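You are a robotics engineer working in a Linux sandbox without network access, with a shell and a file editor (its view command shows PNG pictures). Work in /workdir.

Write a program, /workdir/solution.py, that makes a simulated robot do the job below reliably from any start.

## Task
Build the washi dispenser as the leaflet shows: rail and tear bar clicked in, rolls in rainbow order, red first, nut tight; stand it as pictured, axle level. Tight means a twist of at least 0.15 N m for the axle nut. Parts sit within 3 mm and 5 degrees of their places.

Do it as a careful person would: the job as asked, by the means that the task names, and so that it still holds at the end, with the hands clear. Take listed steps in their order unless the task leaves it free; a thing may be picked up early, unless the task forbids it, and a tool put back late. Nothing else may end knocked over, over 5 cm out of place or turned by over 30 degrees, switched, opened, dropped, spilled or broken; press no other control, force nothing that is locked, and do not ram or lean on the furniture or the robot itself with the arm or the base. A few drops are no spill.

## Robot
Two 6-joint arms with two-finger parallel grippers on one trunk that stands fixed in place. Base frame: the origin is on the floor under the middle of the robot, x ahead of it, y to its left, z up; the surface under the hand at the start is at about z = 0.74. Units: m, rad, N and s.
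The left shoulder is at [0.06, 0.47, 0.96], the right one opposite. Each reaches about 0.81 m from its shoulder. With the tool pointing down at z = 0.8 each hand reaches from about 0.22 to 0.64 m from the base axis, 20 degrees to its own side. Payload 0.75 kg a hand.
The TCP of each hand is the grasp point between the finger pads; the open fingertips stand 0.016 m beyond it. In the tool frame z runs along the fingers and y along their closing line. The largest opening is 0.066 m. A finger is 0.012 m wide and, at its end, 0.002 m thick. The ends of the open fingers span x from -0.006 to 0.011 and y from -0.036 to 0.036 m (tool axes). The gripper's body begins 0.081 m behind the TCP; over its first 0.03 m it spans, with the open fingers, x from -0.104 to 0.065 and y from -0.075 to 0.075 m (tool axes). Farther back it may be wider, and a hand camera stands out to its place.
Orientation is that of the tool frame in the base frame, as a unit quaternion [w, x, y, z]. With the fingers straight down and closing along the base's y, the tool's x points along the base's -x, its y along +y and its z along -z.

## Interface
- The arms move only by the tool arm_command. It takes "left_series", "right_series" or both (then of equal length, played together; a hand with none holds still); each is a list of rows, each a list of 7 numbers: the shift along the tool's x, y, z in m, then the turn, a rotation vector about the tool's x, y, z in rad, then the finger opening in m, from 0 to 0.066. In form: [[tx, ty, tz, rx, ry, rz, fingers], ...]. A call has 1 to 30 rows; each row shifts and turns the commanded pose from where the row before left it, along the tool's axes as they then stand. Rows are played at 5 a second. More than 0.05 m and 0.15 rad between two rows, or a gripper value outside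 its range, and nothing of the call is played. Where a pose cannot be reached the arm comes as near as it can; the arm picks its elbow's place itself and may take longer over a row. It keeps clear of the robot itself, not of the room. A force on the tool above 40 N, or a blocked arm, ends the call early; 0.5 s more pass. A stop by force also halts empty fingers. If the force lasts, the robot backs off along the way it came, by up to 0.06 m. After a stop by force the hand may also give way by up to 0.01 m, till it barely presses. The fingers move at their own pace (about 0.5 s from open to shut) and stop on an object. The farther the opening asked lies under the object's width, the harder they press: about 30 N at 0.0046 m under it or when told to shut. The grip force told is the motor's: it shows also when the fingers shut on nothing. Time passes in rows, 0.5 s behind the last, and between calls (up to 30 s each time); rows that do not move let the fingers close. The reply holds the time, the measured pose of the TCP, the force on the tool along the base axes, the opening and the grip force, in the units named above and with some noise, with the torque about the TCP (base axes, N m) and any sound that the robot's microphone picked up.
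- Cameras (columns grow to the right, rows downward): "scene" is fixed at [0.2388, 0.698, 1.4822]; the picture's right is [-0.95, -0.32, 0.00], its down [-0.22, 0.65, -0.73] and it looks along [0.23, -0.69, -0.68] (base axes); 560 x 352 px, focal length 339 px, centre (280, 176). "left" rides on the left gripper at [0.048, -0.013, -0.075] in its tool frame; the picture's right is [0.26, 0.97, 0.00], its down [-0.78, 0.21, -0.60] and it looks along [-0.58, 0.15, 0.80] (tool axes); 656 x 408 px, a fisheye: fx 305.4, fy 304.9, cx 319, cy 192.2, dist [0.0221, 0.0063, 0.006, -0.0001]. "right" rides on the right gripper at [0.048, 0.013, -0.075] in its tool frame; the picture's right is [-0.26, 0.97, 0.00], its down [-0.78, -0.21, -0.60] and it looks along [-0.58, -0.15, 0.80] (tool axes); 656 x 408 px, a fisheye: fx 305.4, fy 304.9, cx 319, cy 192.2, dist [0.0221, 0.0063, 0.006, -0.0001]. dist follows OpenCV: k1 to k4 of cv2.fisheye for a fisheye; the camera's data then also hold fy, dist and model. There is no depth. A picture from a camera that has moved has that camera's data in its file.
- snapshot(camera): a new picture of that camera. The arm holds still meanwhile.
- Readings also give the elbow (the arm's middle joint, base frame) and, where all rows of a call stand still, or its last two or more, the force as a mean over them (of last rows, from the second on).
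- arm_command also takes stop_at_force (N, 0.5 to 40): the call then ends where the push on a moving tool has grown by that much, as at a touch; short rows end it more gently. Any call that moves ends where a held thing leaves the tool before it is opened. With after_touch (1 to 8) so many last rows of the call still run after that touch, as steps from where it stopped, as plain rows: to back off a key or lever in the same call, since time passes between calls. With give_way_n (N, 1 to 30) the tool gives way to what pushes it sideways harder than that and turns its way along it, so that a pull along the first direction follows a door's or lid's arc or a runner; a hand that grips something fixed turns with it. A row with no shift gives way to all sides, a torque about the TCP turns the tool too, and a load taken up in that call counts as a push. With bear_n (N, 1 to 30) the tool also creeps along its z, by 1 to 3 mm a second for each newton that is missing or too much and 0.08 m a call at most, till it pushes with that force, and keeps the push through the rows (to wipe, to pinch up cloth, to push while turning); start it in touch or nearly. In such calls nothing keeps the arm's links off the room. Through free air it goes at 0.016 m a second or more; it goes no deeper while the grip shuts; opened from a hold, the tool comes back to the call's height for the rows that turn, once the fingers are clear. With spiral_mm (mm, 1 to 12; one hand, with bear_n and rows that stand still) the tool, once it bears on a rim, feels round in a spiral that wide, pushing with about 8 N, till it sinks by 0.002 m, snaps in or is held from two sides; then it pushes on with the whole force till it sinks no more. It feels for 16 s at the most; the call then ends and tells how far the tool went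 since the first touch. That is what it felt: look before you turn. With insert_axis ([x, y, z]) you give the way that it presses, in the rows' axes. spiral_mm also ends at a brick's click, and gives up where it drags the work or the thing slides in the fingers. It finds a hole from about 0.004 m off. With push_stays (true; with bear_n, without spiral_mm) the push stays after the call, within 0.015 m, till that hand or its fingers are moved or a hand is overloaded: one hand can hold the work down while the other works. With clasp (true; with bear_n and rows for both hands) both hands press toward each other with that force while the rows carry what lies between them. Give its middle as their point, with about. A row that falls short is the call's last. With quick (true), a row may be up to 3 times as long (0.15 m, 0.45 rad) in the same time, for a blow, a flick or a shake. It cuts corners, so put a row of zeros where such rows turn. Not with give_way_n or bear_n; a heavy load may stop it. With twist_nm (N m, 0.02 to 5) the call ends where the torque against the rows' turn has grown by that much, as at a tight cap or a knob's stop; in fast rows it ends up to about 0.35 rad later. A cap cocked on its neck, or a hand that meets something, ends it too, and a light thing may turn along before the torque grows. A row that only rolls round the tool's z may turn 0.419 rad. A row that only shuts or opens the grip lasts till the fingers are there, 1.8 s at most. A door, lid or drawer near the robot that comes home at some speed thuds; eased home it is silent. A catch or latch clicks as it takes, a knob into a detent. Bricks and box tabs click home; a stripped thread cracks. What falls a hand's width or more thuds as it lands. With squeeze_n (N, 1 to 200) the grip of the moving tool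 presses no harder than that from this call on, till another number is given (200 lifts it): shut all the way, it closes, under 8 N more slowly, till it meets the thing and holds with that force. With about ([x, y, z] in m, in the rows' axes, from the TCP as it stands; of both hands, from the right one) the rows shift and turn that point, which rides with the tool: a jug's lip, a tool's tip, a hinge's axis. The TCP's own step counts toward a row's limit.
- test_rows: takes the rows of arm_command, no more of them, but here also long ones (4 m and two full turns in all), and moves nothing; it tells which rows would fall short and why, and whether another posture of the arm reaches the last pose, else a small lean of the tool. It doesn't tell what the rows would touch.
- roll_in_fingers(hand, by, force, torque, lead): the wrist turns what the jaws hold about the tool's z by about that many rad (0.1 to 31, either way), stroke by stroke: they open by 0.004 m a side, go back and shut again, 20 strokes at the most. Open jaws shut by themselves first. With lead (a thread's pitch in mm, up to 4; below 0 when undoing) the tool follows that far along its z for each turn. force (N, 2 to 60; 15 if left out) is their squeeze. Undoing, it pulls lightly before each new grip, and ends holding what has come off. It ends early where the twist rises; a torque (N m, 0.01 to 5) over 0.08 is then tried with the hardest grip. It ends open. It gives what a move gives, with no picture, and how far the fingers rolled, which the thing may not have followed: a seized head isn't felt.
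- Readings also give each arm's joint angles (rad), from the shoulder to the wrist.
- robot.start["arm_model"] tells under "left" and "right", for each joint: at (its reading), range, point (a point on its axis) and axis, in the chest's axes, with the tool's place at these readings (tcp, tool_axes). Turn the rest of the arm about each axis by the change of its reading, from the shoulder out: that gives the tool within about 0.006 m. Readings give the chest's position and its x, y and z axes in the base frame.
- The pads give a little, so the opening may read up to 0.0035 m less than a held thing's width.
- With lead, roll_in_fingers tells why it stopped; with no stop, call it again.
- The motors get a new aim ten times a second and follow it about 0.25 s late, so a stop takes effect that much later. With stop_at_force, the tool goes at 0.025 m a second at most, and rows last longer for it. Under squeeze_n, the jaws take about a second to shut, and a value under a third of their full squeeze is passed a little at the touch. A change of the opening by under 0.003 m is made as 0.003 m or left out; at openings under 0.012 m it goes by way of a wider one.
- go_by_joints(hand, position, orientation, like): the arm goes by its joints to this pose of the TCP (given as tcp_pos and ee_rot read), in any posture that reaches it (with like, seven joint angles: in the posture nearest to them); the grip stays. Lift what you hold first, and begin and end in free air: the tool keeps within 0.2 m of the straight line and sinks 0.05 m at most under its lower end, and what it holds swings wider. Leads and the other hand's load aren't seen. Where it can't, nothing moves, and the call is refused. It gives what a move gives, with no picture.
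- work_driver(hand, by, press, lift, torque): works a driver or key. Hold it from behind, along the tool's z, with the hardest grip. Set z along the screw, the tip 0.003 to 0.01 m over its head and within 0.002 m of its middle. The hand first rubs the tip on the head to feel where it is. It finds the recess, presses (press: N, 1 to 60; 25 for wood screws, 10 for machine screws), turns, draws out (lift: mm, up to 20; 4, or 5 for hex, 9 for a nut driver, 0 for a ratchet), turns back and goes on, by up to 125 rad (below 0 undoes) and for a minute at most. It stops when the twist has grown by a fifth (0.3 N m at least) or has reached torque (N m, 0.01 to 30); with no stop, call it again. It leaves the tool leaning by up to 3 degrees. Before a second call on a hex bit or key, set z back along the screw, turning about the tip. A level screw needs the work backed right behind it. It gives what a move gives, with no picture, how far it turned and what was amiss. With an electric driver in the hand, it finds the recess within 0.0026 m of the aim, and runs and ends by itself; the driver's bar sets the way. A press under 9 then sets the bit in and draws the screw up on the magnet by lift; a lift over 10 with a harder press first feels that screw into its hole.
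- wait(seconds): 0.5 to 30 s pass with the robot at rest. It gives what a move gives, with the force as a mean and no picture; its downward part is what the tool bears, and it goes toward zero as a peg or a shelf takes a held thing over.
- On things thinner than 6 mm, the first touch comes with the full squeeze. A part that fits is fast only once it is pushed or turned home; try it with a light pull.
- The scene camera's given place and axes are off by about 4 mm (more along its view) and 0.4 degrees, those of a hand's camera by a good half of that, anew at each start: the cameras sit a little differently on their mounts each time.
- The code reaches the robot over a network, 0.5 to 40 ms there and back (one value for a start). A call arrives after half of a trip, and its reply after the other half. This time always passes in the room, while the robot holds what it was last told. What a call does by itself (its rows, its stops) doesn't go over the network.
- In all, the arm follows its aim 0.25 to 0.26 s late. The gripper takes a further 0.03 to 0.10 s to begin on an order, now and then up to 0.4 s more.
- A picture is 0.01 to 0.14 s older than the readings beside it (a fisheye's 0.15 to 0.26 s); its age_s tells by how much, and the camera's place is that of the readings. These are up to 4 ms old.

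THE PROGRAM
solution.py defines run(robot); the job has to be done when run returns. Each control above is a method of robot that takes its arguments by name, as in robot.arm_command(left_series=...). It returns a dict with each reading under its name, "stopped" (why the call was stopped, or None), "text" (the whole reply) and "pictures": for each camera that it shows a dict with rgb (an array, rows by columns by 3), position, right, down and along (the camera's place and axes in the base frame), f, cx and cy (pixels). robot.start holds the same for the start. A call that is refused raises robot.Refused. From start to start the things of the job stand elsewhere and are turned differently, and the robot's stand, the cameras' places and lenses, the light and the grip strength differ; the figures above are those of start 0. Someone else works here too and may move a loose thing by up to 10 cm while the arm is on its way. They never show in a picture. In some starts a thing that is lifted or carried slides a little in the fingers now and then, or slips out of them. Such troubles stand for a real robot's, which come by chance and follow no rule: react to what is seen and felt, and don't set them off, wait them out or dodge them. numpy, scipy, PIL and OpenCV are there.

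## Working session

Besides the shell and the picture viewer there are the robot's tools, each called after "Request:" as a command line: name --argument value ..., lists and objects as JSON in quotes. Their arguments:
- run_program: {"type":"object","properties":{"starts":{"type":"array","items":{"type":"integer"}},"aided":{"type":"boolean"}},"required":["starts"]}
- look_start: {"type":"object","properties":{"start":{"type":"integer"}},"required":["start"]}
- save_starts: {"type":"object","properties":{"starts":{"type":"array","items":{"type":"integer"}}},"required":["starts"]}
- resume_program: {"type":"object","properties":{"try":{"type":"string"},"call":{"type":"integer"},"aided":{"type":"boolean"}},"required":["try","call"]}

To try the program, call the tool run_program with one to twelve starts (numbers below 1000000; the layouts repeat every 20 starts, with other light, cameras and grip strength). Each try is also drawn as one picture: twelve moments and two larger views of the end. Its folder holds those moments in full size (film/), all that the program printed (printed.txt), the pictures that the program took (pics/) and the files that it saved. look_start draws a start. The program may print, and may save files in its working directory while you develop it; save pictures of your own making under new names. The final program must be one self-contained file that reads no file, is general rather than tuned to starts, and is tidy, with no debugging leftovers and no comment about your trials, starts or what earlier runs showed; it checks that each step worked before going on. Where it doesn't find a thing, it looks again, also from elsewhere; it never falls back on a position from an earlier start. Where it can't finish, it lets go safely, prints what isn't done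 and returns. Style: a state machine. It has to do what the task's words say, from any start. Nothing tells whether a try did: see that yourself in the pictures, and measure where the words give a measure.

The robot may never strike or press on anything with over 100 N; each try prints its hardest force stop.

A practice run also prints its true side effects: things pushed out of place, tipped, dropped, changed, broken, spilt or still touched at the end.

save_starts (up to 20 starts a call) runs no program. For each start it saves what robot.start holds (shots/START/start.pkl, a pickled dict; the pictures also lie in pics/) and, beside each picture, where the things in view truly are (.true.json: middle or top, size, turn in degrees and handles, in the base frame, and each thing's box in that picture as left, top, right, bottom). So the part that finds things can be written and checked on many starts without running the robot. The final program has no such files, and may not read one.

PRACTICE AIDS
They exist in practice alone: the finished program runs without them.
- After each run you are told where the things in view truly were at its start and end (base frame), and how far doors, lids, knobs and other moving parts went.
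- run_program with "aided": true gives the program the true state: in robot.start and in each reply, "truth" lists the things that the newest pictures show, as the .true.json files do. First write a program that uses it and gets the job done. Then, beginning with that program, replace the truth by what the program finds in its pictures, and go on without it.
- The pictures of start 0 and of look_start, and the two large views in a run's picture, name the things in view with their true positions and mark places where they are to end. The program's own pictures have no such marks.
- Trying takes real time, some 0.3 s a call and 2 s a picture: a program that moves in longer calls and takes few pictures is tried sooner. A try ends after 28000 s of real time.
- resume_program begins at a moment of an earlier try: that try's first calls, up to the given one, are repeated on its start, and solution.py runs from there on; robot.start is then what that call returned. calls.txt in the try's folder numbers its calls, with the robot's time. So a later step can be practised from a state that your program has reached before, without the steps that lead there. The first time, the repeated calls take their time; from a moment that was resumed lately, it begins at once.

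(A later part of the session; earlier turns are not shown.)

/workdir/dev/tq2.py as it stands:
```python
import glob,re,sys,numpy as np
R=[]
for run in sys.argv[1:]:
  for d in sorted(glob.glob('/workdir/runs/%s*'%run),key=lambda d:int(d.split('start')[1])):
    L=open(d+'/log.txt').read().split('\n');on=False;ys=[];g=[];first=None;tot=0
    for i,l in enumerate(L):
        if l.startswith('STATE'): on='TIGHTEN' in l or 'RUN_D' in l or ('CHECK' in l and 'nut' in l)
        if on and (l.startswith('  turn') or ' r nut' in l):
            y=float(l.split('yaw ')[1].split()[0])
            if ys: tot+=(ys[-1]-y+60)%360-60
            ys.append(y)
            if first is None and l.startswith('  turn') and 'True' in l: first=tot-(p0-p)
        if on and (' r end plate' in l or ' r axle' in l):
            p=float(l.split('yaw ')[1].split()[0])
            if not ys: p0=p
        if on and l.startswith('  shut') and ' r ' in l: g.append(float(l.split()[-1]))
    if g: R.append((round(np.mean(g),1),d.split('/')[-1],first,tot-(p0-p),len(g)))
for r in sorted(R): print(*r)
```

Request:
run_program --starts '[32,33,34,35,56,37,38,39,41,47,42,44]' --aided true

```text
start 32: the program ran to its end; ended at 1271 s after 811 calls; force stops 0; side effects: none; picture: runs/045_start32/film.png
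truly, at the start (base frame, m): dispenser axle middle [0.347, -0.034, 0.8], turned -53.0 degrees; red striped washi roll middle [0.495, 0.255, 0.753], turned 90.0 degrees; orange striped washi roll middle [0.395, 0.255, 0.753], turned 90.0 degrees; yellow striped washi roll middle [0.506, 0.162, 0.753], turned 159.0 degrees; green striped washi roll middle [0.387, 0.354, 0.753], turned -97.0 degrees; blue striped washi roll middle [0.519, 0.348, 0.753], turned 110.0 degrees; purple striped washi roll middle [0.348, 0.19, 0.753], turned -39.0 degrees; end plate middle [0.403, -0.285, 0.762], turned -95.0 degrees; tear bar middle [0.515, -0.38, 0.8], turned -95.0 degrees; foot rail middle [0.523, -0.282, 0.8], turned -95.0 degrees; axle nut middle [0.473, -0.394, 0.751], turned 28.0 degrees; tape tray middle [0.445, 0.255, 0.745], turned -90.0 degrees; dispenser parts tray middle [0.449, -0.326, 0.755], turned -95.0 degrees; dispenser leaflet middle [0.713, -0.02, 0.873], turned -90.0 degrees
truly, at the end (base frame, m): dispenser axle middle [0.417, -0.017, 0.8], turned -112.0 degrees; red striped washi roll middle [0.414, -0.033, 0.756], turned 25.0 degrees; orange striped washi roll middle [0.414, -0.032, 0.771], turned 71.0 degrees; yellow striped washi roll middle [0.414, -0.032, 0.786], turned 111.0 degrees; green striped washi roll middle [0.414, -0.032, 0.801], turned -114.0 degrees; blue striped washi roll middle [0.413, -0.032, 0.816], turned 78.0 degrees; purple striped washi roll middle [0.414, -0.033, 0.831], turned -114.0 degrees; end plate middle [0.417, -0.016, 0.845], turned -112.0 degrees; tear bar middle [0.436, 0.014, 0.796], turned -112.0 degrees; foot rail middle [0.41, 0.01, 0.796], turned -161.0 degrees; axle nut middle [0.414, -0.033, 0.855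], turned -61.0 degrees; tape tray middle [0.445, 0.255, 0.745], turned -90.0 degrees; dispenser parts tray middle [0.449, -0.325, 0.755], turned -95.0 degrees
Could not run the nut down: the left hand has not got the end plate.
Not done: tighten the nut, stand the dispenser with its axle level.

start 33: the program ran to its end; ended at 975 s after 621 calls; force stops 0; side effects: none; picture: runs/045_start33/film.png
truly, at the start (base frame, m): dispenser axle middle [0.342, -0.051, 0.8], turned -35.0 degrees; red striped washi roll middle [0.529, 0.199, 0.753], turned -175.0 degrees; orange striped washi roll middle [0.315, 0.161, 0.753], turned 168.0 degrees; yellow striped washi roll middle [0.531, 0.119, 0.753], turned -53.0 degrees; green striped washi roll middle [0.34, 0.265, 0.753], turned 59.0 degrees; blue striped washi roll middle [0.434, 0.316, 0.753], turned -22.0 degrees; purple striped washi roll middle [0.394, 0.152, 0.753], turned 155.0 degrees; end plate middle [0.389, -0.232, 0.762], turned -91.0 degrees; tear bar middle [0.507, -0.32, 0.8], turned -91.0 degrees; foot rail middle [0.51, -0.221, 0.8], turned -91.0 degrees; axle nut middle [0.498, -0.283, 0.751], turned -132.0 degrees; dispenser parts tray middle [0.438, -0.269, 0.755], turned -91.0 degrees; tape tray middle [0.433, 0.223, 0.745], turned -96.0 degrees; dispenser leaflet middle [0.729, -0.081, 0.873], turned -89.0 degrees
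truly, at the end (base frame, m): dispenser axle middle [0.367, -0.013, 0.768], turned -90.0 degrees; red striped washi roll middle [0.411, -0.029, 0.77], turned 90.0 degrees; orange striped washi roll middle [0.396, -0.029, 0.77], turned 91.0 degrees; yellow striped washi roll middle [0.381, -0.029, 0.77], turned -90.0 degrees; green striped washi roll middle [0.366, -0.029, 0.77], turned 90.0 degrees; blue striped washi roll middle [0.351, -0.029, 0.77], turned -89.0 degrees; purple striped washi roll middle [0.335, -0.029, 0.77], turned 91.0 degrees; end plate middle [0.322, -0.013, 0.768], turned -90.0 degrees; tear bar middle [0.371, 0.023, 0.774], turned -90.0 degrees; foot rail middle [0.371, 0.009, 0.752], turned -90.0 degrees; axle nut middle [0.312, -0.029, 0.771], turned 90.0 degrees; tape tray middle [0.433, 0.223, 0.745], turned -96.0 degrees; dispenser parts tray middle [0.438, -0.269, 0.755], turned -92.0 degrees
The dispenser is built and stands with its axle level.

start 34: the program ran to its end; ended at 1106 s after 713 calls; force stops 0; side effects: none; picture: runs/045_start34/film.png
truly, at the start (base frame, m): dispenser axle middle [0.512, -0.033, 0.8], turned -49.0 degrees; red striped washi roll middle [0.449, 0.282, 0.753], turned 59.0 degrees; orange striped washi roll middle [0.523, 0.271, 0.753], turned 81.0 degrees; yellow striped washi roll middle [0.52, 0.19, 0.753], turned -160.0 degrees; green striped washi roll middle [0.39, 0.372, 0.753], turned 82.0 degrees; blue striped washi roll middle [0.521, 0.344, 0.753], turned 159.0 degrees; purple striped washi roll middle [0.378, 0.306, 0.753], turned 0.0 degrees; end plate middle [0.391, -0.23, 0.762], turned -97.0 degrees; tear bar middle [0.499, -0.332, 0.8], turned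 -97.0 degrees; foot rail middle [0.512, -0.232, 0.8], turned -97.0 degrees; axle nut middle [0.328, -0.155, 0.751], turned -155.0 degrees; dispenser parts tray middle [0.436, -0.272, 0.755], turned -97.0 degrees; tape tray middle [0.429, 0.288, 0.745], turned -98.0 degrees
truly, at the end (base frame, m): dispenser axle middle [0.364, -0.014, 0.769], turned -88.0 degrees; red striped washi roll middle [0.408, -0.028, 0.771], turned 93.0 degrees; orange striped washi roll middle [0.392, -0.029, 0.771], turned 92.0 degrees; yellow striped washi roll middle [0.377, -0.029, 0.771], turned 91.0 degrees; green striped washi roll middle [0.362, -0.03, 0.771], turned 92.0 degrees; blue striped washi roll middle [0.347, -0.03, 0.771], turned 92.0 degrees; purple striped washi roll middle [0.332, -0.031, 0.771], turned -88.0 degrees; end plate middle [0.319, -0.015, 0.768], turned -88.0 degrees; tear bar middle [0.367, 0.022, 0.774], turned -88.0 degrees; foot rail middle [0.367, 0.008, 0.752], turned -88.0 degrees; axle nut middle [0.309, -0.031, 0.772], turned -89.0 degrees; dispenser parts tray middle [0.435, -0.273, 0.755], turned -97.0 degrees; tape tray middle [0.429, 0.288, 0.745], turned -98.0 degrees
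The dispenser is built and stands with its axle level.

start 35: the program ran to its end; ended at 991 s after 618 calls; force stops 0; side effects: none; picture: runs/045_start35/film.png
truly, at the start (base frame, m): dispenser axle middle [0.402, 0.009, 0.8], turned 21.0 degrees; red striped washi roll middle [0.522, 0.299, 0.753], turned -96.0 degrees; orange striped washi roll middle [0.409, 0.244, 0.753], turned -154.0 degrees; yellow striped washi roll middle [0.503, 0.172, 0.753], turned 113.0 degrees; green striped washi roll middle [0.31, 0.347, 0.753], turned -103.0 degrees; blue striped washi roll middle [0.441, 0.338, 0.753], turned -85.0 degrees; purple striped washi roll middle [0.325, 0.168, 0.753], turned -174.0 degrees; end plate middle [0.38, -0.242, 0.762], turned -83.0 degrees; tear bar middle [0.509, -0.312, 0.8], turned -83.0 degrees; foot rail middle [0.497, -0.214, 0.8], turned -83.0 degrees; axle nut middle [0.467, -0.227, 0.751], turned -177.0 degrees; dispenser parts tray middle [0.433, -0.272, 0.755], turned -83.0 degrees; tape tray middle [0.424, 0.257, 0.745], turned -84.0 degrees
truly, at the end (base frame, m): dispenser axle middle [0.361, -0.022, 0.768], turned -90.0 degrees; red striped washi roll middle [0.405, -0.038, 0.77], turned -91.0 degrees; orange striped washi roll middle [0.39, -0.038, 0.77], turned 91.0 degrees; yellow striped washi roll middle [0.375, -0.038, 0.771], turned 90.0 degrees; green striped washi roll middle [0.36, -0.038, 0.771], turned -90.0 degrees; blue striped washi roll middle [0.345, -0.038, 0.771], turned -90.0 degrees; purple striped washi roll middle [0.33, -0.038, 0.771], turned 91.0 degrees; end plate middle [0.316, -0.022, 0.768], turned -90.0 degrees; tear bar middle [0.365, 0.014, 0.774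], turned -90.0 degrees; foot rail middle [0.365, 0.0, 0.752], turned -90.0 degrees; axle nut middle [0.306, -0.038, 0.772], turned 90.0 degrees; tape tray middle [0.424, 0.257, 0.745], turned -84.0 degrees; dispenser parts tray middle [0.432, -0.272, 0.755], turned -83.0 degrees
The dispenser is built and stands with its axle level.

start 56: the program ran to its end; ended at 1054 s after 654 calls; force stops 0; side effects: none; picture: runs/045_start56/film.png
truly, at the start (base frame, m): dispenser axle middle [0.292, 0.053, 0.8], turned 136.0 degrees; red striped washi roll middle [0.394, 0.304, 0.753], turned 95.0 degrees; orange striped washi roll middle [0.28, 0.312, 0.753], turned 101.0 degrees; yellow striped washi roll middle [0.418, 0.238, 0.753], turned 122.0 degrees; green striped washi roll middle [0.287, 0.373, 0.753], turned 95.0 degrees; blue striped washi roll middle [0.382, 0.392, 0.753], turned 85.0 degrees; purple striped washi roll middle [0.32, 0.242, 0.753], turned 86.0 degrees; end plate middle [0.302, -0.228, 0.762], turned -91.0 degrees; tear bar middle [0.421, -0.314, 0.8], turned -91.0 degrees; foot rail middle [0.422, -0.215, 0.8], turned -91.0 degrees; axle nut middle [0.436, -0.355, 0.751], turned -151.0 degrees; tape tray middle [0.344, 0.3, 0.745], turned -85.0 degrees; dispenser parts tray middle [0.352, -0.265, 0.755], turned -91.0 degrees; dispenser leaflet middle [0.63, 0.031, 0.873], turned -92.0 degrees
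truly, at the end (base frame, m): dispenser axle middle [0.351, -0.016, 0.769], turned -93.0 degrees; red striped washi roll middle [0.394, -0.034, 0.771], turned 87.0 degrees; orange striped washi roll middle [0.379, -0.033, 0.771], turned 87.0 degrees; yellow striped washi roll middle [0.364, -0.032, 0.771], turned 87.0 degrees; green striped washi roll middle [0.349, -0.032, 0.771], turned 87.0 degrees; blue striped washi roll middle [0.334, -0.031, 0.771], turned 86.0 degrees; purple striped washi roll middle [0.319, -0.03, 0.771], turned 87.0 degrees; end plate middle [0.306, -0.013, 0.768], turned -93.0 degrees; tear bar middle [0.358, 0.02, 0.774], turned -93.0 degrees; foot rail middle [0.357, 0.006, 0.752], turned -93.0 degrees; axle nut middle [0.296, -0.029, 0.772], turned 89.0 degrees; dispenser parts tray middle [0.352, -0.264, 0.755], turned -91.0 degrees; tape tray middle [0.344, 0.3, 0.745], turned -85.0 degrees
The dispenser is built and stands with its axle level.

start 37: the program ran to its end; ended at 1022 s after 650 calls; force stops 0; side effects: none; picture: runs/045_start37/film.png
truly, at the start (base frame, m): dispenser axle middle [0.525, 0.021, 0.8], turned -92.0 degrees; red striped washi roll middle [0.444, 0.345, 0.753], turned 52.0 degrees; orange striped washi roll middle [0.303, 0.265, 0.753], turned 20.0 degrees; yellow striped washi roll middle [0.392, 0.252, 0.753], turned 169.0 degrees; green striped washi roll middle [0.302, 0.19, 0.753], turned -43.0 degrees; blue striped washi roll middle [0.528, 0.284, 0.753], turned -104.0 degrees; purple striped washi roll middle [0.392, 0.178, 0.753], turned 147.0 degrees; end plate middle [0.399, -0.225, 0.762], turned -92.0 degrees; tear bar middle [0.516, -0.314, 0.8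], turned -92.0 degrees; foot rail middle [0.52, -0.215, 0.8], turned -92.0 degrees; axle nut middle [0.545, -0.167, 0.751], turned -149.0 degrees; tape tray middle [0.413, 0.251, 0.745], turned -93.0 degrees; dispenser parts tray middle [0.448, -0.263, 0.755], turned -92.0 degrees
truly, at the end (base frame, m): dispenser axle middle [0.376, -0.013, 0.769], turned -88.0 degrees; red striped washi roll middle [0.42, -0.027, 0.771], turned 92.0 degrees; orange striped washi roll middle [0.405, -0.028, 0.771], turned -88.0 degrees; yellow striped washi roll middle [0.39, -0.028, 0.771], turned 92.0 degrees; green striped washi roll middle [0.375, -0.029, 0.771], turned -88.0 degrees; blue striped washi roll middle [0.36, -0.029, 0.771], turned -88.0 degrees; purple striped washi roll middle [0.345, -0.03, 0.771], turned 92.0 degrees; end plate middle [0.331, -0.014, 0.768], turned -88.0 degrees; tear bar middle [0.379, 0.023, 0.774], turned -88.0 degrees; foot rail middle [0.38, 0.009, 0.752], turned -88.0 degrees; axle nut middle [0.321, -0.03, 0.772], turned 92.0 degrees; tape tray middle [0.413, 0.251, 0.745], turned -93.0 degrees; dispenser parts tray middle [0.447, -0.262, 0.755], turned -92.0 degrees
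The dispenser is built and stands with its axle level.

start 38: the program ran to its end; ended at 1094 s after 674 calls; force stops 0; side effects: none; picture: runs/045_start38/film.png
truly, at the start (base frame, m): dispenser axle middle [0.533, -0.03, 0.8], turned -131.0 degrees; red striped washi roll middle [0.56, 0.285, 0.753], turned 88.0 degrees; orange striped washi roll middle [0.428, 0.281, 0.753], turned 92.0 degrees; yellow striped washi roll middle [0.489, 0.289, 0.753], turned 98.0 degrees; green striped washi roll middle [0.496, 0.378, 0.753], turned 147.0 degrees; blue striped washi roll middle [0.579, 0.345, 0.753], turned 94.0 degrees; purple striped washi roll middle [0.466, 0.208, 0.753], turned 5.0 degrees; end plate middle [0.428, -0.261, 0.762], turned -82.0 degrees; tear bar middle [0.558, -0.329, 0.8], turned -82.0 degrees; foot rail middle [0.545, -0.231, 0.8], turned -82.0 degrees; axle nut middle [0.523, -0.393, 0.751], turned -131.0 degrees; tape tray middle [0.478, 0.282, 0.745], turned -88.0 degrees; dispenser parts tray middle [0.482, -0.29, 0.755], turned -82.0 degrees
truly, at the end (base frame, m): dispenser axle middle [0.411, -0.017, 0.768], turned -88.0 degrees; red striped washi roll middle [0.455, -0.032, 0.77], turned 91.0 degrees; orange striped washi roll middle [0.44, -0.032, 0.77], turned 92.0 degrees; yellow striped washi roll middle [0.425, -0.033, 0.77], turned 92.0 degrees; green striped washi roll middle [0.41, -0.033, 0.77], turned 92.0 degrees; blue striped washi roll middle [0.395, -0.034, 0.77], turned 92.0 degrees; purple striped washi roll middle [0.38, -0.035, 0.771], turned -88.0 degrees; end plate middle [0.366, -0.019, 0.768], turned -88.0 degrees; tear bar middle [0.414, 0.019, 0.774], turned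 -88.0 degrees; foot rail middle [0.414, 0.005, 0.752], turned -88.0 degrees; axle nut middle [0.356, -0.035, 0.772], turned -88.0 degrees; tape tray middle [0.478, 0.282, 0.745], turned -88.0 degrees; dispenser parts tray middle [0.482, -0.29, 0.755], turned -82.0 degrees
The dispenser is built and stands with its axle level.

start 39: the program ran to its end; ended at 1050 s after 665 calls; force stops 0; side effects: none; picture: runs/045_start39/film.png
truly, at the start (base frame, m): dispenser axle middle [0.375, 0.04, 0.8], turned -115.0 degrees; red striped washi roll middle [0.456, 0.289, 0.753], turned -162.0 degrees; orange striped washi roll middle [0.482, 0.216, 0.753], turned -135.0 degrees; yellow striped washi roll middle [0.569, 0.195, 0.753], turned 39.0 degrees; green striped washi roll middle [0.417, 0.391, 0.753], turned 63.0 degrees; blue striped washi roll middle [0.532, 0.376, 0.753], turned 102.0 degrees; purple striped washi roll middle [0.557, 0.29, 0.753], turned 68.0 degrees; end plate middle [0.397, -0.199, 0.762], turned -92.0 degrees; tear bar middle [0.514, -0.288, 0.8], turned -92.0 degrees; foot rail middle [0.518, -0.189, 0.8], turned -92.0 degrees; axle nut middle [0.501, -0.338, 0.751], turned -170.0 degrees; dispenser parts tray middle [0.446, -0.237, 0.755], turned -92.0 degrees; tape tray middle [0.458, 0.289, 0.745], turned -90.0 degrees; dispenser leaflet middle [0.713, 0.03, 0.873], turned -90.0 degrees
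truly, at the end (base frame, m): dispenser axle middle [0.373, -0.015, 0.769], turned -89.0 degrees; red striped washi roll middle [0.417, -0.03, 0.771], turned 91.0 degrees; orange striped washi roll middle [0.402, -0.03, 0.771], turned -95.0 degrees; yellow striped washi roll middle [0.387, -0.031, 0.771], turned 66.0 degrees; green striped washi roll middle [0.372, -0.031, 0.771], turned 90.0 degrees; blue striped washi roll middle [0.357, -0.031, 0.771], turned 90.0 degrees; purple striped washi roll middle [0.342, -0.031, 0.771], turned 90.0 degrees; end plate middle [0.328, -0.015, 0.768], turned -89.0 degrees; tear bar middle [0.377, 0.021, 0.774], turned -89.0 degrees; foot rail middle [0.377, 0.007, 0.752], turned -90.0 degrees; axle nut middle [0.319, -0.031, 0.772], turned 91.0 degrees; dispenser parts tray middle [0.446, -0.236, 0.755], turned -92.0 degrees; tape tray middle [0.458, 0.289, 0.745], turned -90.0 degrees
The dispenser is built and stands with its axle level.

start 41: the program ran to its end; ended at 996 s after 608 calls; force stops 0; side effects: none; picture: runs/045_start41/film.png
truly, at the start (base frame, m): dispenser axle middle [0.398, -0.081, 0.8], turned 158.0 degrees; red striped washi roll middle [0.455, 0.24, 0.753], turned -1.0 degrees; orange striped washi roll middle [0.524, 0.243, 0.753], turned 100.0 degrees; yellow striped washi roll middle [0.503, 0.128, 0.753], turned 162.0 degrees; green striped washi roll middle [0.317, 0.327, 0.753], turned 37.0 degrees; blue striped washi roll middle [0.416, 0.32, 0.753], turned 56.0 degrees; purple striped washi roll middle [0.348, 0.14, 0.753], turned 91.0 degrees; end plate middle [0.387, -0.279, 0.762], turned -94.0 degrees; tear bar middle [0.501, -0.371, 0.8],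 turned -94.0 degrees; foot rail middle [0.508, -0.272, 0.8], turned -94.0 degrees; axle nut middle [0.465, -0.281, 0.751], turned -101.0 degrees; tape tray middle [0.422, 0.227, 0.745], turned -92.0 degrees; dispenser parts tray middle [0.435, -0.318, 0.755], turned -94.0 degrees; dispenser leaflet middle [0.72, -0.076, 0.873], turned -91.0 degrees
truly, at the end (base frame, m): dispenser axle middle [0.365, -0.022, 0.769], turned -90.0 degrees; red striped washi roll middle [0.409, -0.038, 0.771], turned -90.0 degrees; orange striped washi roll middle [0.394, -0.038, 0.771], turned 90.0 degrees; yellow striped washi roll middle [0.379, -0.038, 0.771], turned 90.0 degrees; green striped washi roll middle [0.364, -0.038, 0.771], turned 92.0 degrees; blue striped washi roll middle [0.349, -0.038, 0.771], turned 90.0 degrees; purple striped washi roll middle [0.334, -0.038, 0.771], turned 90.0 degrees; end plate middle [0.32, -0.022, 0.768], turned -90.0 degrees; tear bar middle [0.37, 0.014, 0.774], turned -90.0 degrees; foot rail middle [0.37, 0.0, 0.752], turned -90.0 degrees; axle nut middle [0.31, -0.038, 0.772], turned 89.0 degrees; tape tray middle [0.422, 0.227, 0.745], turned -92.0 degrees; dispenser parts tray middle [0.434, -0.317, 0.755], turned -94.0 degrees
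The dispenser is built and stands with its axle level.

start 47: the program ran to its end; ended at 1023 s after 649 calls; force stops 0; side effects: none; picture: runs/045_start47/film.png
truly, at the start (base frame, m): dispenser axle middle [0.305, -0.04, 0.8], turned 105.0 degrees; red striped washi roll middle [0.468, 0.339, 0.753], turned -117.0 degrees; orange striped washi roll middle [0.316, 0.303, 0.753], turned -147.0 degrees; yellow striped washi roll middle [0.498, 0.246, 0.753], turned -91.0 degrees; green striped washi roll middle [0.276, 0.402, 0.753], turned 8.0 degrees; blue striped washi roll middle [0.445, 0.419, 0.753], turned 106.0 degrees; purple striped washi roll middle [0.395, 0.246, 0.753], turned 7.0 degrees; end plate middle [0.338, -0.243, 0.762], turned -90.0 degrees; tear bar middle [0.458, -0.327, 0.8], turned -90.0 degrees; foot rail middle [0.458, -0.229, 0.8], turned -90.0 degrees; axle nut middle [0.406, -0.193, 0.751], turned 150.0 degrees; dispenser parts tray middle [0.388, -0.279, 0.755], turned -90.0 degrees; tape tray middle [0.397, 0.32, 0.745], turned -84.0 degrees; dispenser leaflet middle [0.679, 0.04, 0.873], turned -91.0 degrees
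truly, at the end (base frame, m): dispenser axle middle [0.348, -0.012, 0.769], turned -90.0 degrees; red striped washi roll middle [0.392, -0.028, 0.771], turned -90.0 degrees; orange striped washi roll middle [0.377, -0.028, 0.771], turned 90.0 degrees; yellow striped washi roll middle [0.362, -0.028, 0.771], turned -90.0 degrees; green striped washi roll middle [0.347, -0.029, 0.771], turned -90.0 degrees; blue striped washi roll middle [0.332, -0.028, 0.771], turned 90.0 degrees; purple striped washi roll middle [0.317, -0.029, 0.771], turned -90.0 degrees; end plate middle [0.303, -0.013, 0.768], turned -90.0 degrees; tear bar middle [0.353, 0.024, 0.774], turned -90.0 degrees; foot rail middle [0.353, 0.009, 0.752], turned -90.0 degrees; axle nut middle [0.293, -0.029, 0.772], turned 90.0 degrees; dispenser parts tray middle [0.388, -0.278, 0.755], turned -90.0 degrees; tape tray middle [0.396, 0.32, 0.745], turned -84.0 degrees
The dispenser is built and stands with its axle level.

start 42: the program ran to its end; ended at 1009 s after 641 calls; force stops 0; side effects: none; picture: runs/045_start42/film.png
truly, at the start (base frame, m): dispenser axle middle [0.542, 0.028, 0.8], turned -24.0 degrees; red striped washi roll middle [0.521, 0.215, 0.753], turned 130.0 degrees; orange striped washi roll middle [0.42, 0.29, 0.753], turned -115.0 degrees; yellow striped washi roll middle [0.404, 0.216, 0.753], turned 37.0 degrees; green striped washi roll middle [0.535, 0.374, 0.753], turned 40.0 degrees; blue striped washi roll middle [0.335, 0.346, 0.753], turned 100.0 degrees; purple striped washi roll middle [0.328, 0.209, 0.753], turned -16.0 degrees; end plate middle [0.381, -0.191, 0.762], turned -86.0 degrees; tear bar middle [0.507, -0.267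, 0.8], turned -86.0 degrees; foot rail middle [0.5, -0.168, 0.8], turned -86.0 degrees; axle nut middle [0.335, -0.387, 0.745], turned -134.0 degrees; dispenser parts tray middle [0.434, -0.223, 0.755], turned -86.0 degrees; tape tray middle [0.438, 0.292, 0.745], turned -102.0 degrees
truly, at the end (base frame, m): dispenser axle middle [0.364, -0.017, 0.769], turned -91.0 degrees; red striped washi roll middle [0.408, -0.034, 0.771], turned 89.0 degrees; orange striped washi roll middle [0.393, -0.033, 0.771], turned -91.0 degrees; yellow striped washi roll middle [0.378, -0.033, 0.771], turned -93.0 degrees; green striped washi roll middle [0.363, -0.033, 0.771], turned -91.0 degrees; blue striped washi roll middle [0.348, -0.033, 0.771], turned 89.0 degrees; purple striped washi roll middle [0.332, -0.032, 0.771], turned -92.0 degrees; end plate middle [0.319, -0.016, 0.768], turned -91.0 degrees; tear bar middle [0.37, 0.019, 0.774], turned -91.0 degrees; foot rail middle [0.369, 0.005, 0.752], turned -91.0 degrees; axle nut middle [0.309, -0.032, 0.772], turned 89.0 degrees; dispenser parts tray middle [0.434, -0.223, 0.755], turned -86.0 degrees; tape tray middle [0.437, 0.292, 0.745], turned -102.0 degrees
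The dispenser is built and stands with its axle level.

start 44: the program ran to its end; ended at 1135 s after 721 calls; force stops 0; side effects: none; picture: runs/045_start44/film.png
truly, at the start (base frame, m): dispenser axle middle [0.531, -0.043, 0.8], turned 6.0 degrees; red striped washi roll middle [0.542, 0.205, 0.753], turned 90.0 degrees; orange striped washi roll middle [0.384, 0.223, 0.753], turned 16.0 degrees; yellow striped washi roll middle [0.542, 0.127, 0.753], turned 90.0 degrees; green striped washi roll middle [0.462, 0.264, 0.753], turned 85.0 degrees; blue striped washi roll middle [0.583, 0.268, 0.753], turned -70.0 degrees; purple striped washi roll middle [0.393, 0.138, 0.753], turned -157.0 degrees; end plate middle [0.434, -0.274, 0.762], turned -83.0 degrees; tear bar middle [0.564, -0.342, 0.8], turned -83.0 degrees; foot rail middle [0.551, -0.244, 0.8], turned -83.0 degrees; axle nut middle [0.614, -0.398, 0.751], turned -40.0 degrees; dispenser parts tray middle [0.488, -0.303, 0.755], turned -83.0 degrees; tape tray middle [0.492, 0.205, 0.745], turned -90.0 degrees
truly, at the end (base frame, m): dispenser axle middle [0.415, -0.017, 0.769], turned -90.0 degrees; red striped washi roll middle [0.459, -0.033, 0.771], turned 90.0 degrees; orange striped washi roll middle [0.444, -0.033, 0.771], turned -90.0 degrees; yellow striped washi roll middle [0.429, -0.033, 0.771], turned 90.0 degrees; green striped washi roll middle [0.414, -0.033, 0.771], turned 90.0 degrees; blue striped washi roll middle [0.399, -0.033, 0.771], turned -90.0 degrees; purple striped washi roll middle [0.384, -0.033, 0.771], turned 87.0 degrees; end plate middle [0.37, -0.017, 0.768], turned -90.0 degrees; tear bar middle [0.42, 0.019, 0.774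], turned -90.0 degrees; foot rail middle [0.42, 0.004, 0.752], turned -90.0 degrees; axle nut middle [0.361, -0.033, 0.772], turned 90.0 degrees; tape tray middle [0.492, 0.205, 0.745], turned -90.0 degrees; dispenser parts tray middle [0.488, -0.303, 0.755], turned -82.0 degrees
The dispenser is built and stands with its axle level.
```

```bash
cd /workdir; python3 dev/sum.py 045; python3 dev/tq2.py 045 2>&1 | tail -13
```

```text
== 045_start32 pecks fo4 te3 re1 or1 ye1 gr1 bl1 pu1 en2 nu1 clicks 1 snaps 2 turns ...........T47 T25 T7 T8 T93 T3 T6 T7 T6 T6 T7 T8 T8 T9 T12 T106 T45
   RUN_DOWN [] SETBACK #603 the nut does not get down to the end plate [] @ on_run_down
   RUN_DOWN [] TRUTH moved #685 axle [0.345, -0.034, 0.8] -45.0 -> [0.353, -0.029] yaw -44.0 tilt 0 z [0.74, 0.861]
   RUN_DOWN [] #685 TEXT ['stopped in row 14 (right hand): the held thing left the tool']
   RUN_DOWN [] TRUTH moved #686 axle [0.353, -0.029, 0.801] -44.0 -> [0.349, -0.031] yaw -45.0 tilt 0 z [0.74, 0.861]
   RUN_DOWN [] TRUTH moved #691 axle [0.349, -0.032, 0.801] -45.0 -> [0.359, -0.025] yaw -43.0 tilt 1 z [0.74, 0.862]
   RUN_DOWN [] #691 TEXT ['stopped in row 6 (right hand): the held thing left the tool']
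   RUN_DOWN [] TRUTH moved #693 axle [0.359, -0.025, 0.801] -43.0 -> [0.354, -0.028] yaw -44.0 tilt 1 z [0.74, 0.862]
   RUN_DOWN [] SETBACK #694 the nut does not show on the axle [] @ grip_nut < turn_nut < on_run_down
   HOLD [] TRUTH moved #716 axle [0.351, -0.03, 0.8] -44.0 -> [0.364, -0.024] yaw -52.0 tilt 0 z [0.74, 0.861]
   RUN_DOWN [] SETBACK #719 the left hand has not got the end plate [] @ grip_nut < turn_nut < on_run_down
   HOLD [] TRUTH moved #739 axle [0.366, -0.022, 0.8] -56.0 -> [0.38, -0.018] yaw -67.0 tilt 0 z [0.74, 0.861]
   RUN_DOWN [] SETBACK #742 the left hand has not got the end plate [] @ grip_nut < turn_nut < on_run_down
   RECOVER [] TRUTH moved #750 axle [0.381, -0.017, 0.8] -69.0 -> [0.385, -0.014] yaw -75.0 tilt 0 z [0.74, 0.861]
   HOLD [] TRUTH moved #766 axle [0.385, -0.014, 0.8] -75.0 -> [0.397, -0.015] yaw -86.0 tilt 0 z [0.74, 0.861]
   RUN_DOWN [] SETBACK #769 the left hand has not got the end plate [] @ grip_nut < turn_nut < on_run_down
   RECOVER [] TRUTH moved #777 axle [0.398, -0.015, 0.8] -88.0 -> [0.405, -0.011] yaw -101.0 tilt 0 z [0.74, 0.861]
   HOLD [] SETBACK #784 the dispenser has moved [] @ look_down < on_hold
   HOLD [] TRUTH moved #800 axle [0.405, -0.011, 0.8] -101.0 -> [0.416, -0.017] yaw -111.0 tilt 0 z [0.74, 0.861]
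   RUN_DOWN [] SETBACK #803 the left hand has not got the end plate [] @ grip_nut < turn_nut < on_run_down
    END #811 [] setbacks 6 clock 1271 real 2516
== 045_start33 pecks fo4 te2 re1 or1 ye1 gr1 bl1 pu1 en3 nu1 clicks 0 snaps 2 turns ...........T77 T19 T32 ..
    END #621 [] setbacks 0 clock 975 real 2021
== 045_start34 pecks fo6 te3 re1 or1 ye1 gr1 bl1 pu1 en3 nu3 clicks 0 snaps 2 turns ...........T17 T19 T34 ..
    END #713 [] setbacks 0 clock 1106 real 2180
== 045_start35 pecks fo2 te2 re1 or1 ye1 gr1 bl1 pu1 en2 nu1 clicks 0 snaps 2 turns ...........T26 T17 T26 .T19
    END #618 [] setbacks 0 clock 991 real 2000
== 045_start37 pecks fo4 te2 re1 or1 ye1 gr1 bl1 pu1 en3 nu1 clicks 0 snaps 2 turns ...........T15 T24 T43 ..
    END #650 [] setbacks 0 clock 1022 real 2068
== 045_start38 pecks fo2 te2 re1 or1 ye1 gr1 bl1 pu1 en2 nu1 clicks 0 snaps 3 turns ...........T91 T2 T7 ..
   RUN_DOWN [] #520 TEXT ['heard: pop']
    END #674 [] setbacks 0 clock 1094 real 2213
== 045_start39 pecks fo3 te2 re1 or1 ye1 gr1 bl1 pu1 en2 nu1 clicks 1 snaps 2 turns ...........T90 T3 .T2 ..
   FETCH ['nut'] TRUTH moved #443 nut [0.5, -0.337, 0.751] -170.0 -> [0.46, -0.294] yaw -167.0 tilt 0 z [0.746, 0.757]
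   FETCH ['nut'] TRUTH moved #444 nut [0.46, -0.294, 0.751] -167.0 -> [0.456, -0.29] yaw -167.0 tilt 0 z [0.746, 0.757]
   FETCH ['nut'] TRUTH moved #445 nut [0.456, -0.29, 0.751] -167.0 -> [0.44, -0.272] yaw -167.0 tilt 0 z [0.746, 0.757]
    END #665 [] setbacks 0 clock 1050 real 2097
== 045_start41 pecks fo2 te2 re1 or1 ye1 gr1 bl1 pu1 en2 nu1 clicks 0 snaps 2 turns ...........T93 T4 T7 ..
    END #608 [] setbacks 0 clock 996 real 2034
== 045_start42 pecks fo2 te4 re1 or1 ye1 gr1 bl1 pu1 en2 nu1 clicks 0 snaps 2 turns ...........T34 T20 T14 ..
    END #641 [] setbacks 0 clock 1009 real 2012
== 045_start44 pecks fo2 te3 re1 or1 ye1 gr1 bl1 pu1 en3 nu1 clicks 0 snaps 2 turns ...........T45 T4 T38 T45 T19
   CHECK ['blue'] SETBACK #349 the blue is not in its place [] @ on_check
   FETCH ['blue'] SETBACK #395 the blue is nowhere to be seen [] @ find < fetch < on_fetch
    END #721 [] setbacks 2 clock 1135 real 2271
== 045_start47 pecks fo7 te2 re1 or1 ye1 gr1 bl1 pu1 en2 nu1 clicks 0 snaps 2 turns ...........T42 T2 T16 ..
    END #649 [] setbacks 0 clock 1023 real 2038
== 045_start56 pecks fo2 te2 re1 or1 ye1 gr1 bl1 pu1 en4 nu1 clicks 0 snaps 2 turns ...........T20 T30 T9 ..
   TIGHTEN [] TRUTH moved #605 axle [0.314, -0.022, 0.8] -52.0 -> [0.309, -0.025] yaw -53.0 tilt 0 z [0.74, 0.861]
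    END #654 [] setbacks 0 clock 1054 real 2063
21.1 045_start39 2249.0 2261.0 17
23.9 045_start32 2220.0 2273.0 28
25.9 045_start41 2258.0 2277.0 16
31.0 045_start42 2215.0 2291.0 16
32.9 045_start37 2204.0 2294.0 16
32.9 045_start44 2234.0 2293.0 16
33.0 045_start33 2245.0 2289.0 16
33.0 045_start34 2210.0 2296.0 16
33.0 045_start35 2210.0 2288.0 16
33.0 045_start47 2232.0 2292.0 16
33.1 045_start38 2262.0 2289.0 16
33.1 045_start56 2216.0 2288.0 16
```

```bash
cd /workdir; cat dev/lg.sh; grep -n "STATE" runs/045_start32/log.txt | tail -32 | cut -c1-60 | tr '\n' ';'; echo; awk '/STATE #[0-9]+ CHECK \[.end plate/{f=1} f' runs/045_start32/log.txt | grep -v "settle\|shut" | head -90 | cut -c1-170
```

```text
#!/bin/bash
# lg.sh run start from to [width]
python3 - "$@" <<'P'
import sys,re
r,s,a,b=sys.argv[1:5];w=int(sys.argv[5]) if len(sys.argv)>5 else 150;n=0
for l in open('/workdir/runs/%s_start%s/log.txt'%(r,s)):
    m=re.match(r'\s*(?:see|settle|sink|shut|turn) (\d+)',l) or re.search(r'#(\d+)',l)
    if m: n=int(m.group(1))
    if int(a)<=n<=int(b): print(re.sub(' +',' ',l.rstrip())[:w])
P
271:STATE #362 PLACE_BASE ['purple'] clock 479 real 723 cpu ;272:STATE #362 FETCH ['purple'] clock 479 real 723 cpu 24;280:STATE #375 FIT ['purple'] clock 498 real 744 cpu 25;295:STATE #392 CHECK ['purple'] clock 516 real 778 cpu 26;300:STATE #396 PLACE_BASE ['end plate'] clock 519 real 787 c;301:STATE #396 FETCH ['end plate'] clock 519 real 787 cpu 27;311:STATE #411 FIT ['end plate'] clock 542 real 820 cpu 27;327:STATE #431 CHECK ['end plate'] clock 565 real 873 cpu 28;332:STATE #434 PLACE_BASE ['nut'] clock 566 real 878 cpu 29;333:STATE #434 FETCH ['nut'] clock 566 real 878 cpu 29;341:STATE #446 FIT ['nut'] clock 586 real 904 cpu 29;356:STATE #465 CHECK ['nut'] clock 608 real 950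 cpu 30;361:STATE #469 HOLD [] clock 611 real 958 cpu 30;367:STATE #481 RUN_DOWN [] clock 633 real 987 cpu 31;466:STATE #603 RECOVER [] clock 946 real 1845 cpu 36;467:STATE #613 HOLD [] clock 962 real 1873 cpu 36;473:STATE #626 RUN_DOWN [] clock 984 real 1909 cpu 37;541:STATE #694 RECOVER [] clock 1073 real 2183 cpu 39;542:STATE #704 HOLD [] clock 1090 real 2222 cpu 39;549:STATE #719 RUN_DOWN [] clock 1116 real 2260 cpu 40;551:STATE #719 RECOVER [] clock 1116 real 2260 cpu 40;552:STATE #729 HOLD [] clock 1133 real 2290 cpu 40;559:STATE #742 RUN_DOWN [] clock 1154 real 2322 cpu 41;561:STATE #742 RECOVER [] clock 1154 real 2322 cpu 41;563:STATE #752 HOLD [] clock 1171 real 2355 cpu 41;570:STATE #769 RUN_DOWN [] clock 1201 real 2393 cpu 41;572:STATE #769 RECOVER [] clock 1201 real 2393 cpu 41;574:STATE #779 HOLD [] clock 1218 real 2432 cpu 41;579:STATE #784 RECOVER [] clock 1223 real 2441 cpu 42;580:STATE #789 HOLD [] clock 1231 real 2447 cpu 43;587:STATE #803 RUN_DOWN [] clock 1255 real 2486 cpu 43;589:STATE #803 GIVE_UP [] clock 1255 real 2486 cpu 43;
STATE #431 CHECK ['end plate'] clock 565 real 873 cpu 28
  see 433 r axle True 32/0.81/0.3 g0  [364.1 -43.8 739.8][  0.1  -0.2 -44.3] [0.348, -0.036] yaw -44.0 tilt 0 z [0.74, 0.861]
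  see 434 l axle True 166/0.75/1.0 g0  [364.  -44.  739.8][  0.1  -0.2 -44.2] [0.348, -0.036] yaw -44.0 tilt 0 z [0.74, 0.861]
  see 434 l end plate True 136/0.95/1.2 g0 a [ -0.2  -0.6 101.8][-0.1 -4.3 -0. ] [0.348, -0.036] yaw -45.0 tilt 5 z [0.836, 0.854]
  see 434 r end plate True 130/0.81/1.6 g0 a [  0.1  -0.5 102. ][ 0.1 -4.4  0. ] [0.348, -0.036] yaw -45.0 tilt 5 z [0.836, 0.854]
STATE #434 PLACE_BASE ['nut'] clock 566 real 878 cpu 29
STATE #434 FETCH ['nut'] clock 566 real 878 cpu 29
  grasp nut tilt 0 q [0.18, 0.57, 1.81, 0.0, 0.73, 0.13]
  see 436 r nut True 58/0.90/2.3 g0  [ 473.7 -394.3  746.1][-0.   0.  -0.1] [0.473, -0.394] yaw 28.0 tilt 0 z [0.746, 0.757]
  see 440 r nut True 58/0.85/1.2 g0  [ 473.5 -394.2  746.2][-0.  0.  0.] [0.473, -0.394] yaw 28.0 tilt 0 z [0.746, 0.757]
  see 444 r nut True 58/0.85/1.1 g0  [ 473.3 -394.2  746.3][-0.  -0.   0.2] [0.473, -0.394] yaw 28.0 tilt 0 z [0.746, 0.757]
STATE #446 FIT ['nut'] clock 586 real 904 cpu 29
  see 448 r axle True 30/0.88/0.6 g0  [363.8 -44.5 739.8][  0.1  -0.2 -44.4] [0.348, -0.036] yaw -44.0 tilt 0 z [0.74, 0.861]
  see 449 l axle True 166/0.76/0.5 g0  [363.7 -44.5 739.8][  0.1  -0.2 -44.4] [0.348, -0.036] yaw -44.0 tilt 0 z [0.74, 0.861]
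  see 449 r nut True 56/0.57/1.4 g0 r [ 4.2 -0.8 18.4][   7.2 -177.2   -0.8] 
  see 449 l nut True 43/0.79/1.2 g0 r [ 4.3 -0.7 18.2][   7.3 -177.9    0.1] 
  see 451 r axle True 28/0.88/0.5 g0  [363.8 -44.4 739.8][  0.1  -0.2 -44.3] [0.348, -0.036] yaw -44.0 tilt 0 z [0.74, 0.861]
  see 452 l axle True 166/0.75/0.6 g0  [363.8 -44.4 739.8][  0.1  -0.2 -44.3] [0.348, -0.036] yaw -44.0 tilt 0 z [0.74, 0.861]
  see 452 r nut True 56/0.57/1.0 g0 r [ 4.3 -0.8 18.4][   7.2 -176.9   -0.4] 
  see 452 l nut True 44/0.69/1.2 g0 r [ 4.4 -0.6 18.2][   7.2 -177.5    0.2] 
  see 456 r axle True 26/0.87/0.1 g0  [363.8 -44.3 739.8][  0.1  -0.2 -44.3] [0.348, -0.036] yaw -44.0 tilt 0 z [0.74, 0.861]
  see 457 l axle True 166/0.72/0.7 g0  [363.8 -44.3 739.8][  0.1  -0.2 -44.3] [0.348, -0.036] yaw -44.0 tilt 0 z [0.74, 0.861]
  see 457 r nut True 56/0.52/0.6 g0 r [ 4.3 -0.8 18.3][   7.2 -177.7   -0.7] 
  see 457 l nut True 44/0.69/1.1 g0 r [ 4.5 -0.6 18.2][   7.2 -178.1   -0.6] 
  sink 461 r [-0.9 -0.5 -4.8] 4 [-1.8, -3.0, 4.5]
STATE #465 CHECK ['nut'] clock 608 real 950 cpu 30
  see 468 r axle True 66/0.94/1.3 g0  [362.8 -44.5 739.8][  0.1  -0.2 -44.6] [0.347, -0.035] yaw -45.0 tilt 0 z [0.74, 0.861]
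  see 469 l axle True 166/0.75/0.6 g0  [362.7 -44.5 739.8][  0.1  -0.2 -44.6] [0.347, -0.035] yaw -45.0 tilt 0 z [0.74, 0.861]
  see 469 l nut True 58/0.74/0.3 g0 a [  0.   -0.  116.1][-0.2  0.2  0. ] [0.361, -0.044] yaw 118.0 tilt 0 z [0.856, 0.867]
  see 469 r nut True 58/0.92/0.7 g0 a [  0.2   0.1 115.9][-0.4 -0.1 -0. ] [0.361, -0.044] yaw 118.0 tilt 0 z [0.856, 0.867]
STATE #469 HOLD [] clock 611 real 958 cpu 30
  see 469 r axle True 63/0.94/0.2 g0  [362.7 -44.5 739.8][  0.1  -0.2 -44.6] [0.347, -0.035] yaw -45.0 tilt 0 z [0.74, 0.861]
  see 469 l axle True 166/0.75/0.2 g0  [362.7 -44.5 739.8][  0.1  -0.2 -44.6] [0.347, -0.035] yaw -45.0 tilt 0 z [0.74, 0.861]
STATE #481 RUN_DOWN [] clock 633 real 987 cpu 31
  see 482 r end plate True 64/0.71/1.1 g0 a [  0.1  -0.5 102.2][ 0.4 -4.8  0. ] [0.347, -0.034] yaw -45.0 tilt 7 z [0.834, 0.856]
  see 482 r nut True 58/0.76/3.2 g0 a [ -0.1  -0.4 115.5][-0.5 -0.5 -0. ] [0.361, -0.044] yaw 118.0 tilt 0 z [0.856, 0.867]
  turn 487 (0.09, 200, 8) False by 199 40.0 [0.04, -0.06, 0.09] [5.7, 9.0, -2.5] [0.361, -0.043] yaw -82.0 tilt 0 z [0.855, 0.866]
  see 490 r end plate True 60/0.64/1.3 g0 a [  0.4  -0.2 102.9][ 0.3 -4.9  0.1] [0.348, -0.034] yaw -45.0 tilt 7 z [0.834, 0.856]
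  see 490 r nut True 58/0.74/0.8 g0 a [ -0.1  -0.4 115.7][-0.7 -0.6  0. ] [0.361, -0.043] yaw -82.0 tilt 0 z [0.855, 0.866]
  turn 494 (0.09, 200, 8) False by 199 39.7 [0.0, 0.01, 0.09] [6.4, 9.3, -2.8] [0.362, -0.043] yaw 79.0 tilt 0 z [0.855, 0.866]
  see 497 r end plate True 58/0.69/1.0 g0 a [  0.3  -0.3 103.3][ 0.4 -5.9  0.1] [0.349, -0.033] yaw -45.0 tilt 7 z [0.834, 0.856]
  see 497 r nut True 58/0.66/1.0 g0 a [ -0.   -0.4 115.4][-0.9 -0.9  0. ] [0.362, -0.043] yaw 80.0 tilt 0 z [0.855, 0.866]
  turn 501 (0.09, 200, 8) False by 199 39.4 [-0.09, 0.05, 0.12] [7.5, 9.4, -2.0] [0.362, -0.043] yaw -120.0 tilt 0 z [0.854, 0.865]
  see 504 r end plate True 59/0.68/1.0 g0 a [  0.2  -0.2 103.5][ 0.5 -6.2  0.1] [0.349, -0.033] yaw -45.0 tilt 7 z [0.834, 0.856]
  see 504 r nut True 58/0.69/1.1 g0 a [ -0.1  -0.4 114.8][-1.  -0.7  0. ] [0.362, -0.043] yaw -120.0 tilt 0 z [0.854, 0.865]
  turn 508 (0.09, 200, 8) False by 200 40.0 [0.07, -0.06, 0.13] [5.4, 7.6, -4.1] [0.363, -0.042] yaw 40.0 tilt 0 z [0.854, 0.865]
  see 511 r end plate True 61/0.68/0.3 g0 a [  0.3  -0.3 103.5][ 0.5 -6.4  0.1] [0.349, -0.033] yaw -45.0 tilt 7 z [0.834, 0.856]
  see 511 r nut True 58/0.65/0.7 g0 a [ -0.1  -0.4 114.7][-1.2 -0.7  0. ] [0.363, -0.042] yaw 40.0 tilt 0 z [0.854, 0.865]
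  turn 515 (0.09, 200, 8) False by 200 39.4 [0.12, -0.02, 0.07] [4.6, 7.0, -5.3] [0.363, -0.042] yaw -157.0 tilt 0 z [0.853, 0.864]
  see 518 r end plate True 59/0.70/0.5 g0 a [  0.3  -0.2 103.7][ 0.6 -6.2  0.1] [0.35, -0.033] yaw -45.0 tilt 7 z [0.834, 0.856]
  see 518 r nut True 58/0.73/1.1 g0 a [ -0.1  -0.4 114.1][-1.3 -1.   0. ] [0.363, -0.042] yaw -157.0 tilt 0 z [0.853, 0.864]
  turn 522 (0.09, 200, 8) False by 200 39.7 [0.02, 0.04, 0.09] [7.4, 10.0, -2.2] [0.363, -0.042] yaw 2.0 tilt 0 z [0.853, 0.864]
  see 525 r end plate True 58/0.65/0.4 g0 a [  0.3  -0.3 103.7][ 0.6 -5.7  0.1] [0.349, -0.033] yaw -45.0 tilt 7 z [0.834, 0.855]
  see 525 r nut True 58/0.63/0.7 g0 a [ -0.1  -0.4 113.8][-1.3 -1.1  0. ] [0.363, -0.042] yaw 2.0 tilt 0 z [0.853, 0.864]
  turn 529 (0.09, 200, 8) False by 200 40.0 [-0.02, 0.08, 0.15] [6.8, 8.7, -2.1] [0.363, -0.042] yaw 164.0 tilt 0 z [0.852, 0.863]
  see 532 r end plate True 61/0.65/0.9 g0 a [  0.4  -0.3 103.3][ 0.7 -5.   0. ] [0.349, -0.033] yaw -45.0 tilt 5 z [0.835, 0.854]
  see 532 r nut True 58/0.65/2.2 g0 a [  0.   -0.3 113.5][-1.4 -1.3  0. ] [0.363, -0.042] yaw 164.0 tilt 0 z [0.852, 0.863]
  turn 536 (0.09, 200, 8) False by 200 40.6 [0.06, -0.14, 0.07] [6.7, 8.0, -4.2] [0.363, -0.042] yaw -34.0 tilt 0 z [0.851, 0.862]
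  see 539 r end plate True 50/0.74/2.6 g1 a [ -0.1  -0.6 107. ][ 1.  -4.7  0.1] [0.349, -0.033] yaw -45.0 tilt 4 z [0.837, 0.853]
  see 539 r nut True 43/0.68/4.7 g0 a [  0.1  -0.1 114.2][-1.5 -1.1  0. ] [0.363, -0.042] yaw -34.0 tilt 0 z [0.851, 0.862]
  turn 543 (0.09, 200, 8) False by 199 40.0 [0.25, -0.08, 0.09] [4.8, 7.0, -5.7] [0.363, -0.043] yaw 127.0 tilt 0 z [0.851, 0.862]
  see 546 r end plate True 51/0.75/1.6 g0 a [ -1.2  -1.9 107.3][ 1.8 -4.4  0.1] [0.349, -0.033] yaw -45.0 tilt 3 z [0.838, 0.852]
  see 546 r nut True 41/0.67/0.9 g0 a [  0.1  -0.1 114.1][-1.7 -1.   0. ] [0.363, -0.043] yaw 127.0 tilt 0 z [0.851, 0.862]
  turn 550 (0.09, 200, 8) False by 200 40.3 [-0.02, 0.14, 0.08] [6.6, 10.2, -1.8] [0.363, -0.043] yaw -65.0 tilt 0 z [0.85, 0.861]
  see 553 r end plate True 53/0.72/2.0 g0 a [ -1.3  -2.  108.3][ 1.7 -3.4  0.1] [0.349, -0.033] yaw -45.0 tilt 1 z [0.839, 0.851]
  see 553 r nut True 42/0.59/2.4 g0 a [  0.2   0.  114.1][-1.9 -0.9  0. ] [0.363, -0.043] yaw -65.0 tilt 0 z [0.85, 0.861]
  turn 558 (0.09, 200, 8) False by 200 39.7 [0.03, 0.08, 0.15] [7.0, 11.6, -2.5] [0.361, -0.044] yaw 95.0 tilt 0 z [0.85, 0.861]
  see 561 r end plate True 51/0.73/2.2 g0 a [ -1.4  -2.2 107.4][ 1.6 -2.2  0.2] [0.348, -0.034] yaw -45.0 tilt 0 z [0.841, 0.85]
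  see 561 r nut True 42/0.76/2.2 g0 a [  0.2  -0.1 113.4][-2.  -0.9  0. ] [0.362, -0.044] yaw 95.0 tilt 0 z [0.85, 0.861]
   #564 TEXT ['stopped in row 8 (right hand): the torque grew by the amount asked']
  turn 565 (0.09, 200, 8) True by 47 39.4 [-0.06, 0.04, -0.26] [-0.6, 1.3, 1.6] [0.362, -0.043] yaw 58.0 tilt 0 z [0.85, 0.861]
  see 567 r end plate True 52/0.70/0.5 g0 a [ -1.4  -2.  107.4][ 1.2 -1.9  0.2] [0.348, -0.033] yaw -45.0 tilt 0 z [0.841, 0.85]
  see 567 r nut True 42/0.63/1.6 g0 a [  0.2  -0.  113.3][-2.2 -0.9  0. ] [0.362, -0.043] yaw 58.0 tilt 0 z [0.85, 0.861]
   #571 TEXT ['stopped in row 6 (right hand): the torque grew by the amount asked']
  turn 572 (0.09, 200, 8) True by 25 39.4 [-0.07, 0.0, -0.22] [3.5, 5.1, 0.4] [0.362, -0.043] yaw 50.0 tilt 0 z [0.85, 0.861]
  see 574 r end plate True 54/0.74/1.2 g0 a [ -1.4  -2.1 107.8][ 1.3 -1.7  0.2] [0.348, -0.034] yaw -45.0 tilt 0 z [0.841, 0.85]
  see 574 r nut True 42/0.70/1.9 g0 a [  0.3   0.1 113.5][-2.4 -0.8  0. ] [0.362, -0.043] yaw 50.0 tilt 0 z [0.85, 0.861]
   #577 TEXT ['stopped in row 3 (right hand): the torque grew by the amount asked']
  turn 578 (0.09, 200, 8) True by 7 39.4 [-0.1, 0.09, -0.2] [3.9, 6.7, 3.9] [0.361, -0.043] yaw 41.0 tilt 0 z [0.85, 0.861]
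  see 580 r end plate True 55/0.73/1.1 g0 a [ -1.5  -2.3 108.3][ 1.4 -1.6  0.2] [0.347, -0.034] yaw -45.0 tilt 0 z [0.841, 0.85]
  see 580 r nut True 42/0.72/1.5 g1 a [  0.3   0.5 113.4][-3.4 -0.1  0.1] [0.361, -0.043] yaw 41.0 tilt 0 z [0.85, 0.861]
   #584 TEXT ['stopped in row 3 (right hand): the torque grew by the amount asked']
  turn 585 (0.09, 200, 8) True by 8 40.3 [-0.14, 0.09, -0.26] [2.2, 3.3, 3.7] [0.361, -0.043] yaw 36.0 tilt 0 z [0.85, 0.861]
  see 587 r end plate True 55/0.71/0.5 g0 a [ -1.5  -2.3 108.2][ 1.4 -1.5  0.2] [0.347, -0.033] yaw -45.0 tilt 0 z [0.841, 0.85]
  see 587 r nut True 42/0.67/0.3 g0 a [  0.3   0.5 113.2][-3.4 -0.2  0.1] [0.361, -0.043] yaw 36.0 tilt 0 z [0.85, 0.861]
   #590 TEXT ['stopped in row 14 (right hand): the torque grew by the amount asked']
  turn 591 (0.09, 200, 8) True by 93 39.7 [-0.07, 0.12, -0.09] [2.2, 3.1, 1.6] [0.361, -0.043] yaw 17.0 tilt 0 z [0.85, 0.861]
  see 593 r end plate True 53/0.74/0.2 g0 a [ -1.5  -2.3 108.1][ 1.4 -1.4  0.2] [0.347, -0.034] yaw -45.0 tilt 0 z [0.841, 0.85]
  see 593 r nut True 42/0.80/0.6 g0 a [  0.3   0.5 113.1][-3.5 -0.2  0. ] [0.361, -0.043] yaw 17.0 tilt 0 z [0.85, 0.861]
   #596 TEXT ['stopped in row 3 (right hand): the torque grew by the amount asked']
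```

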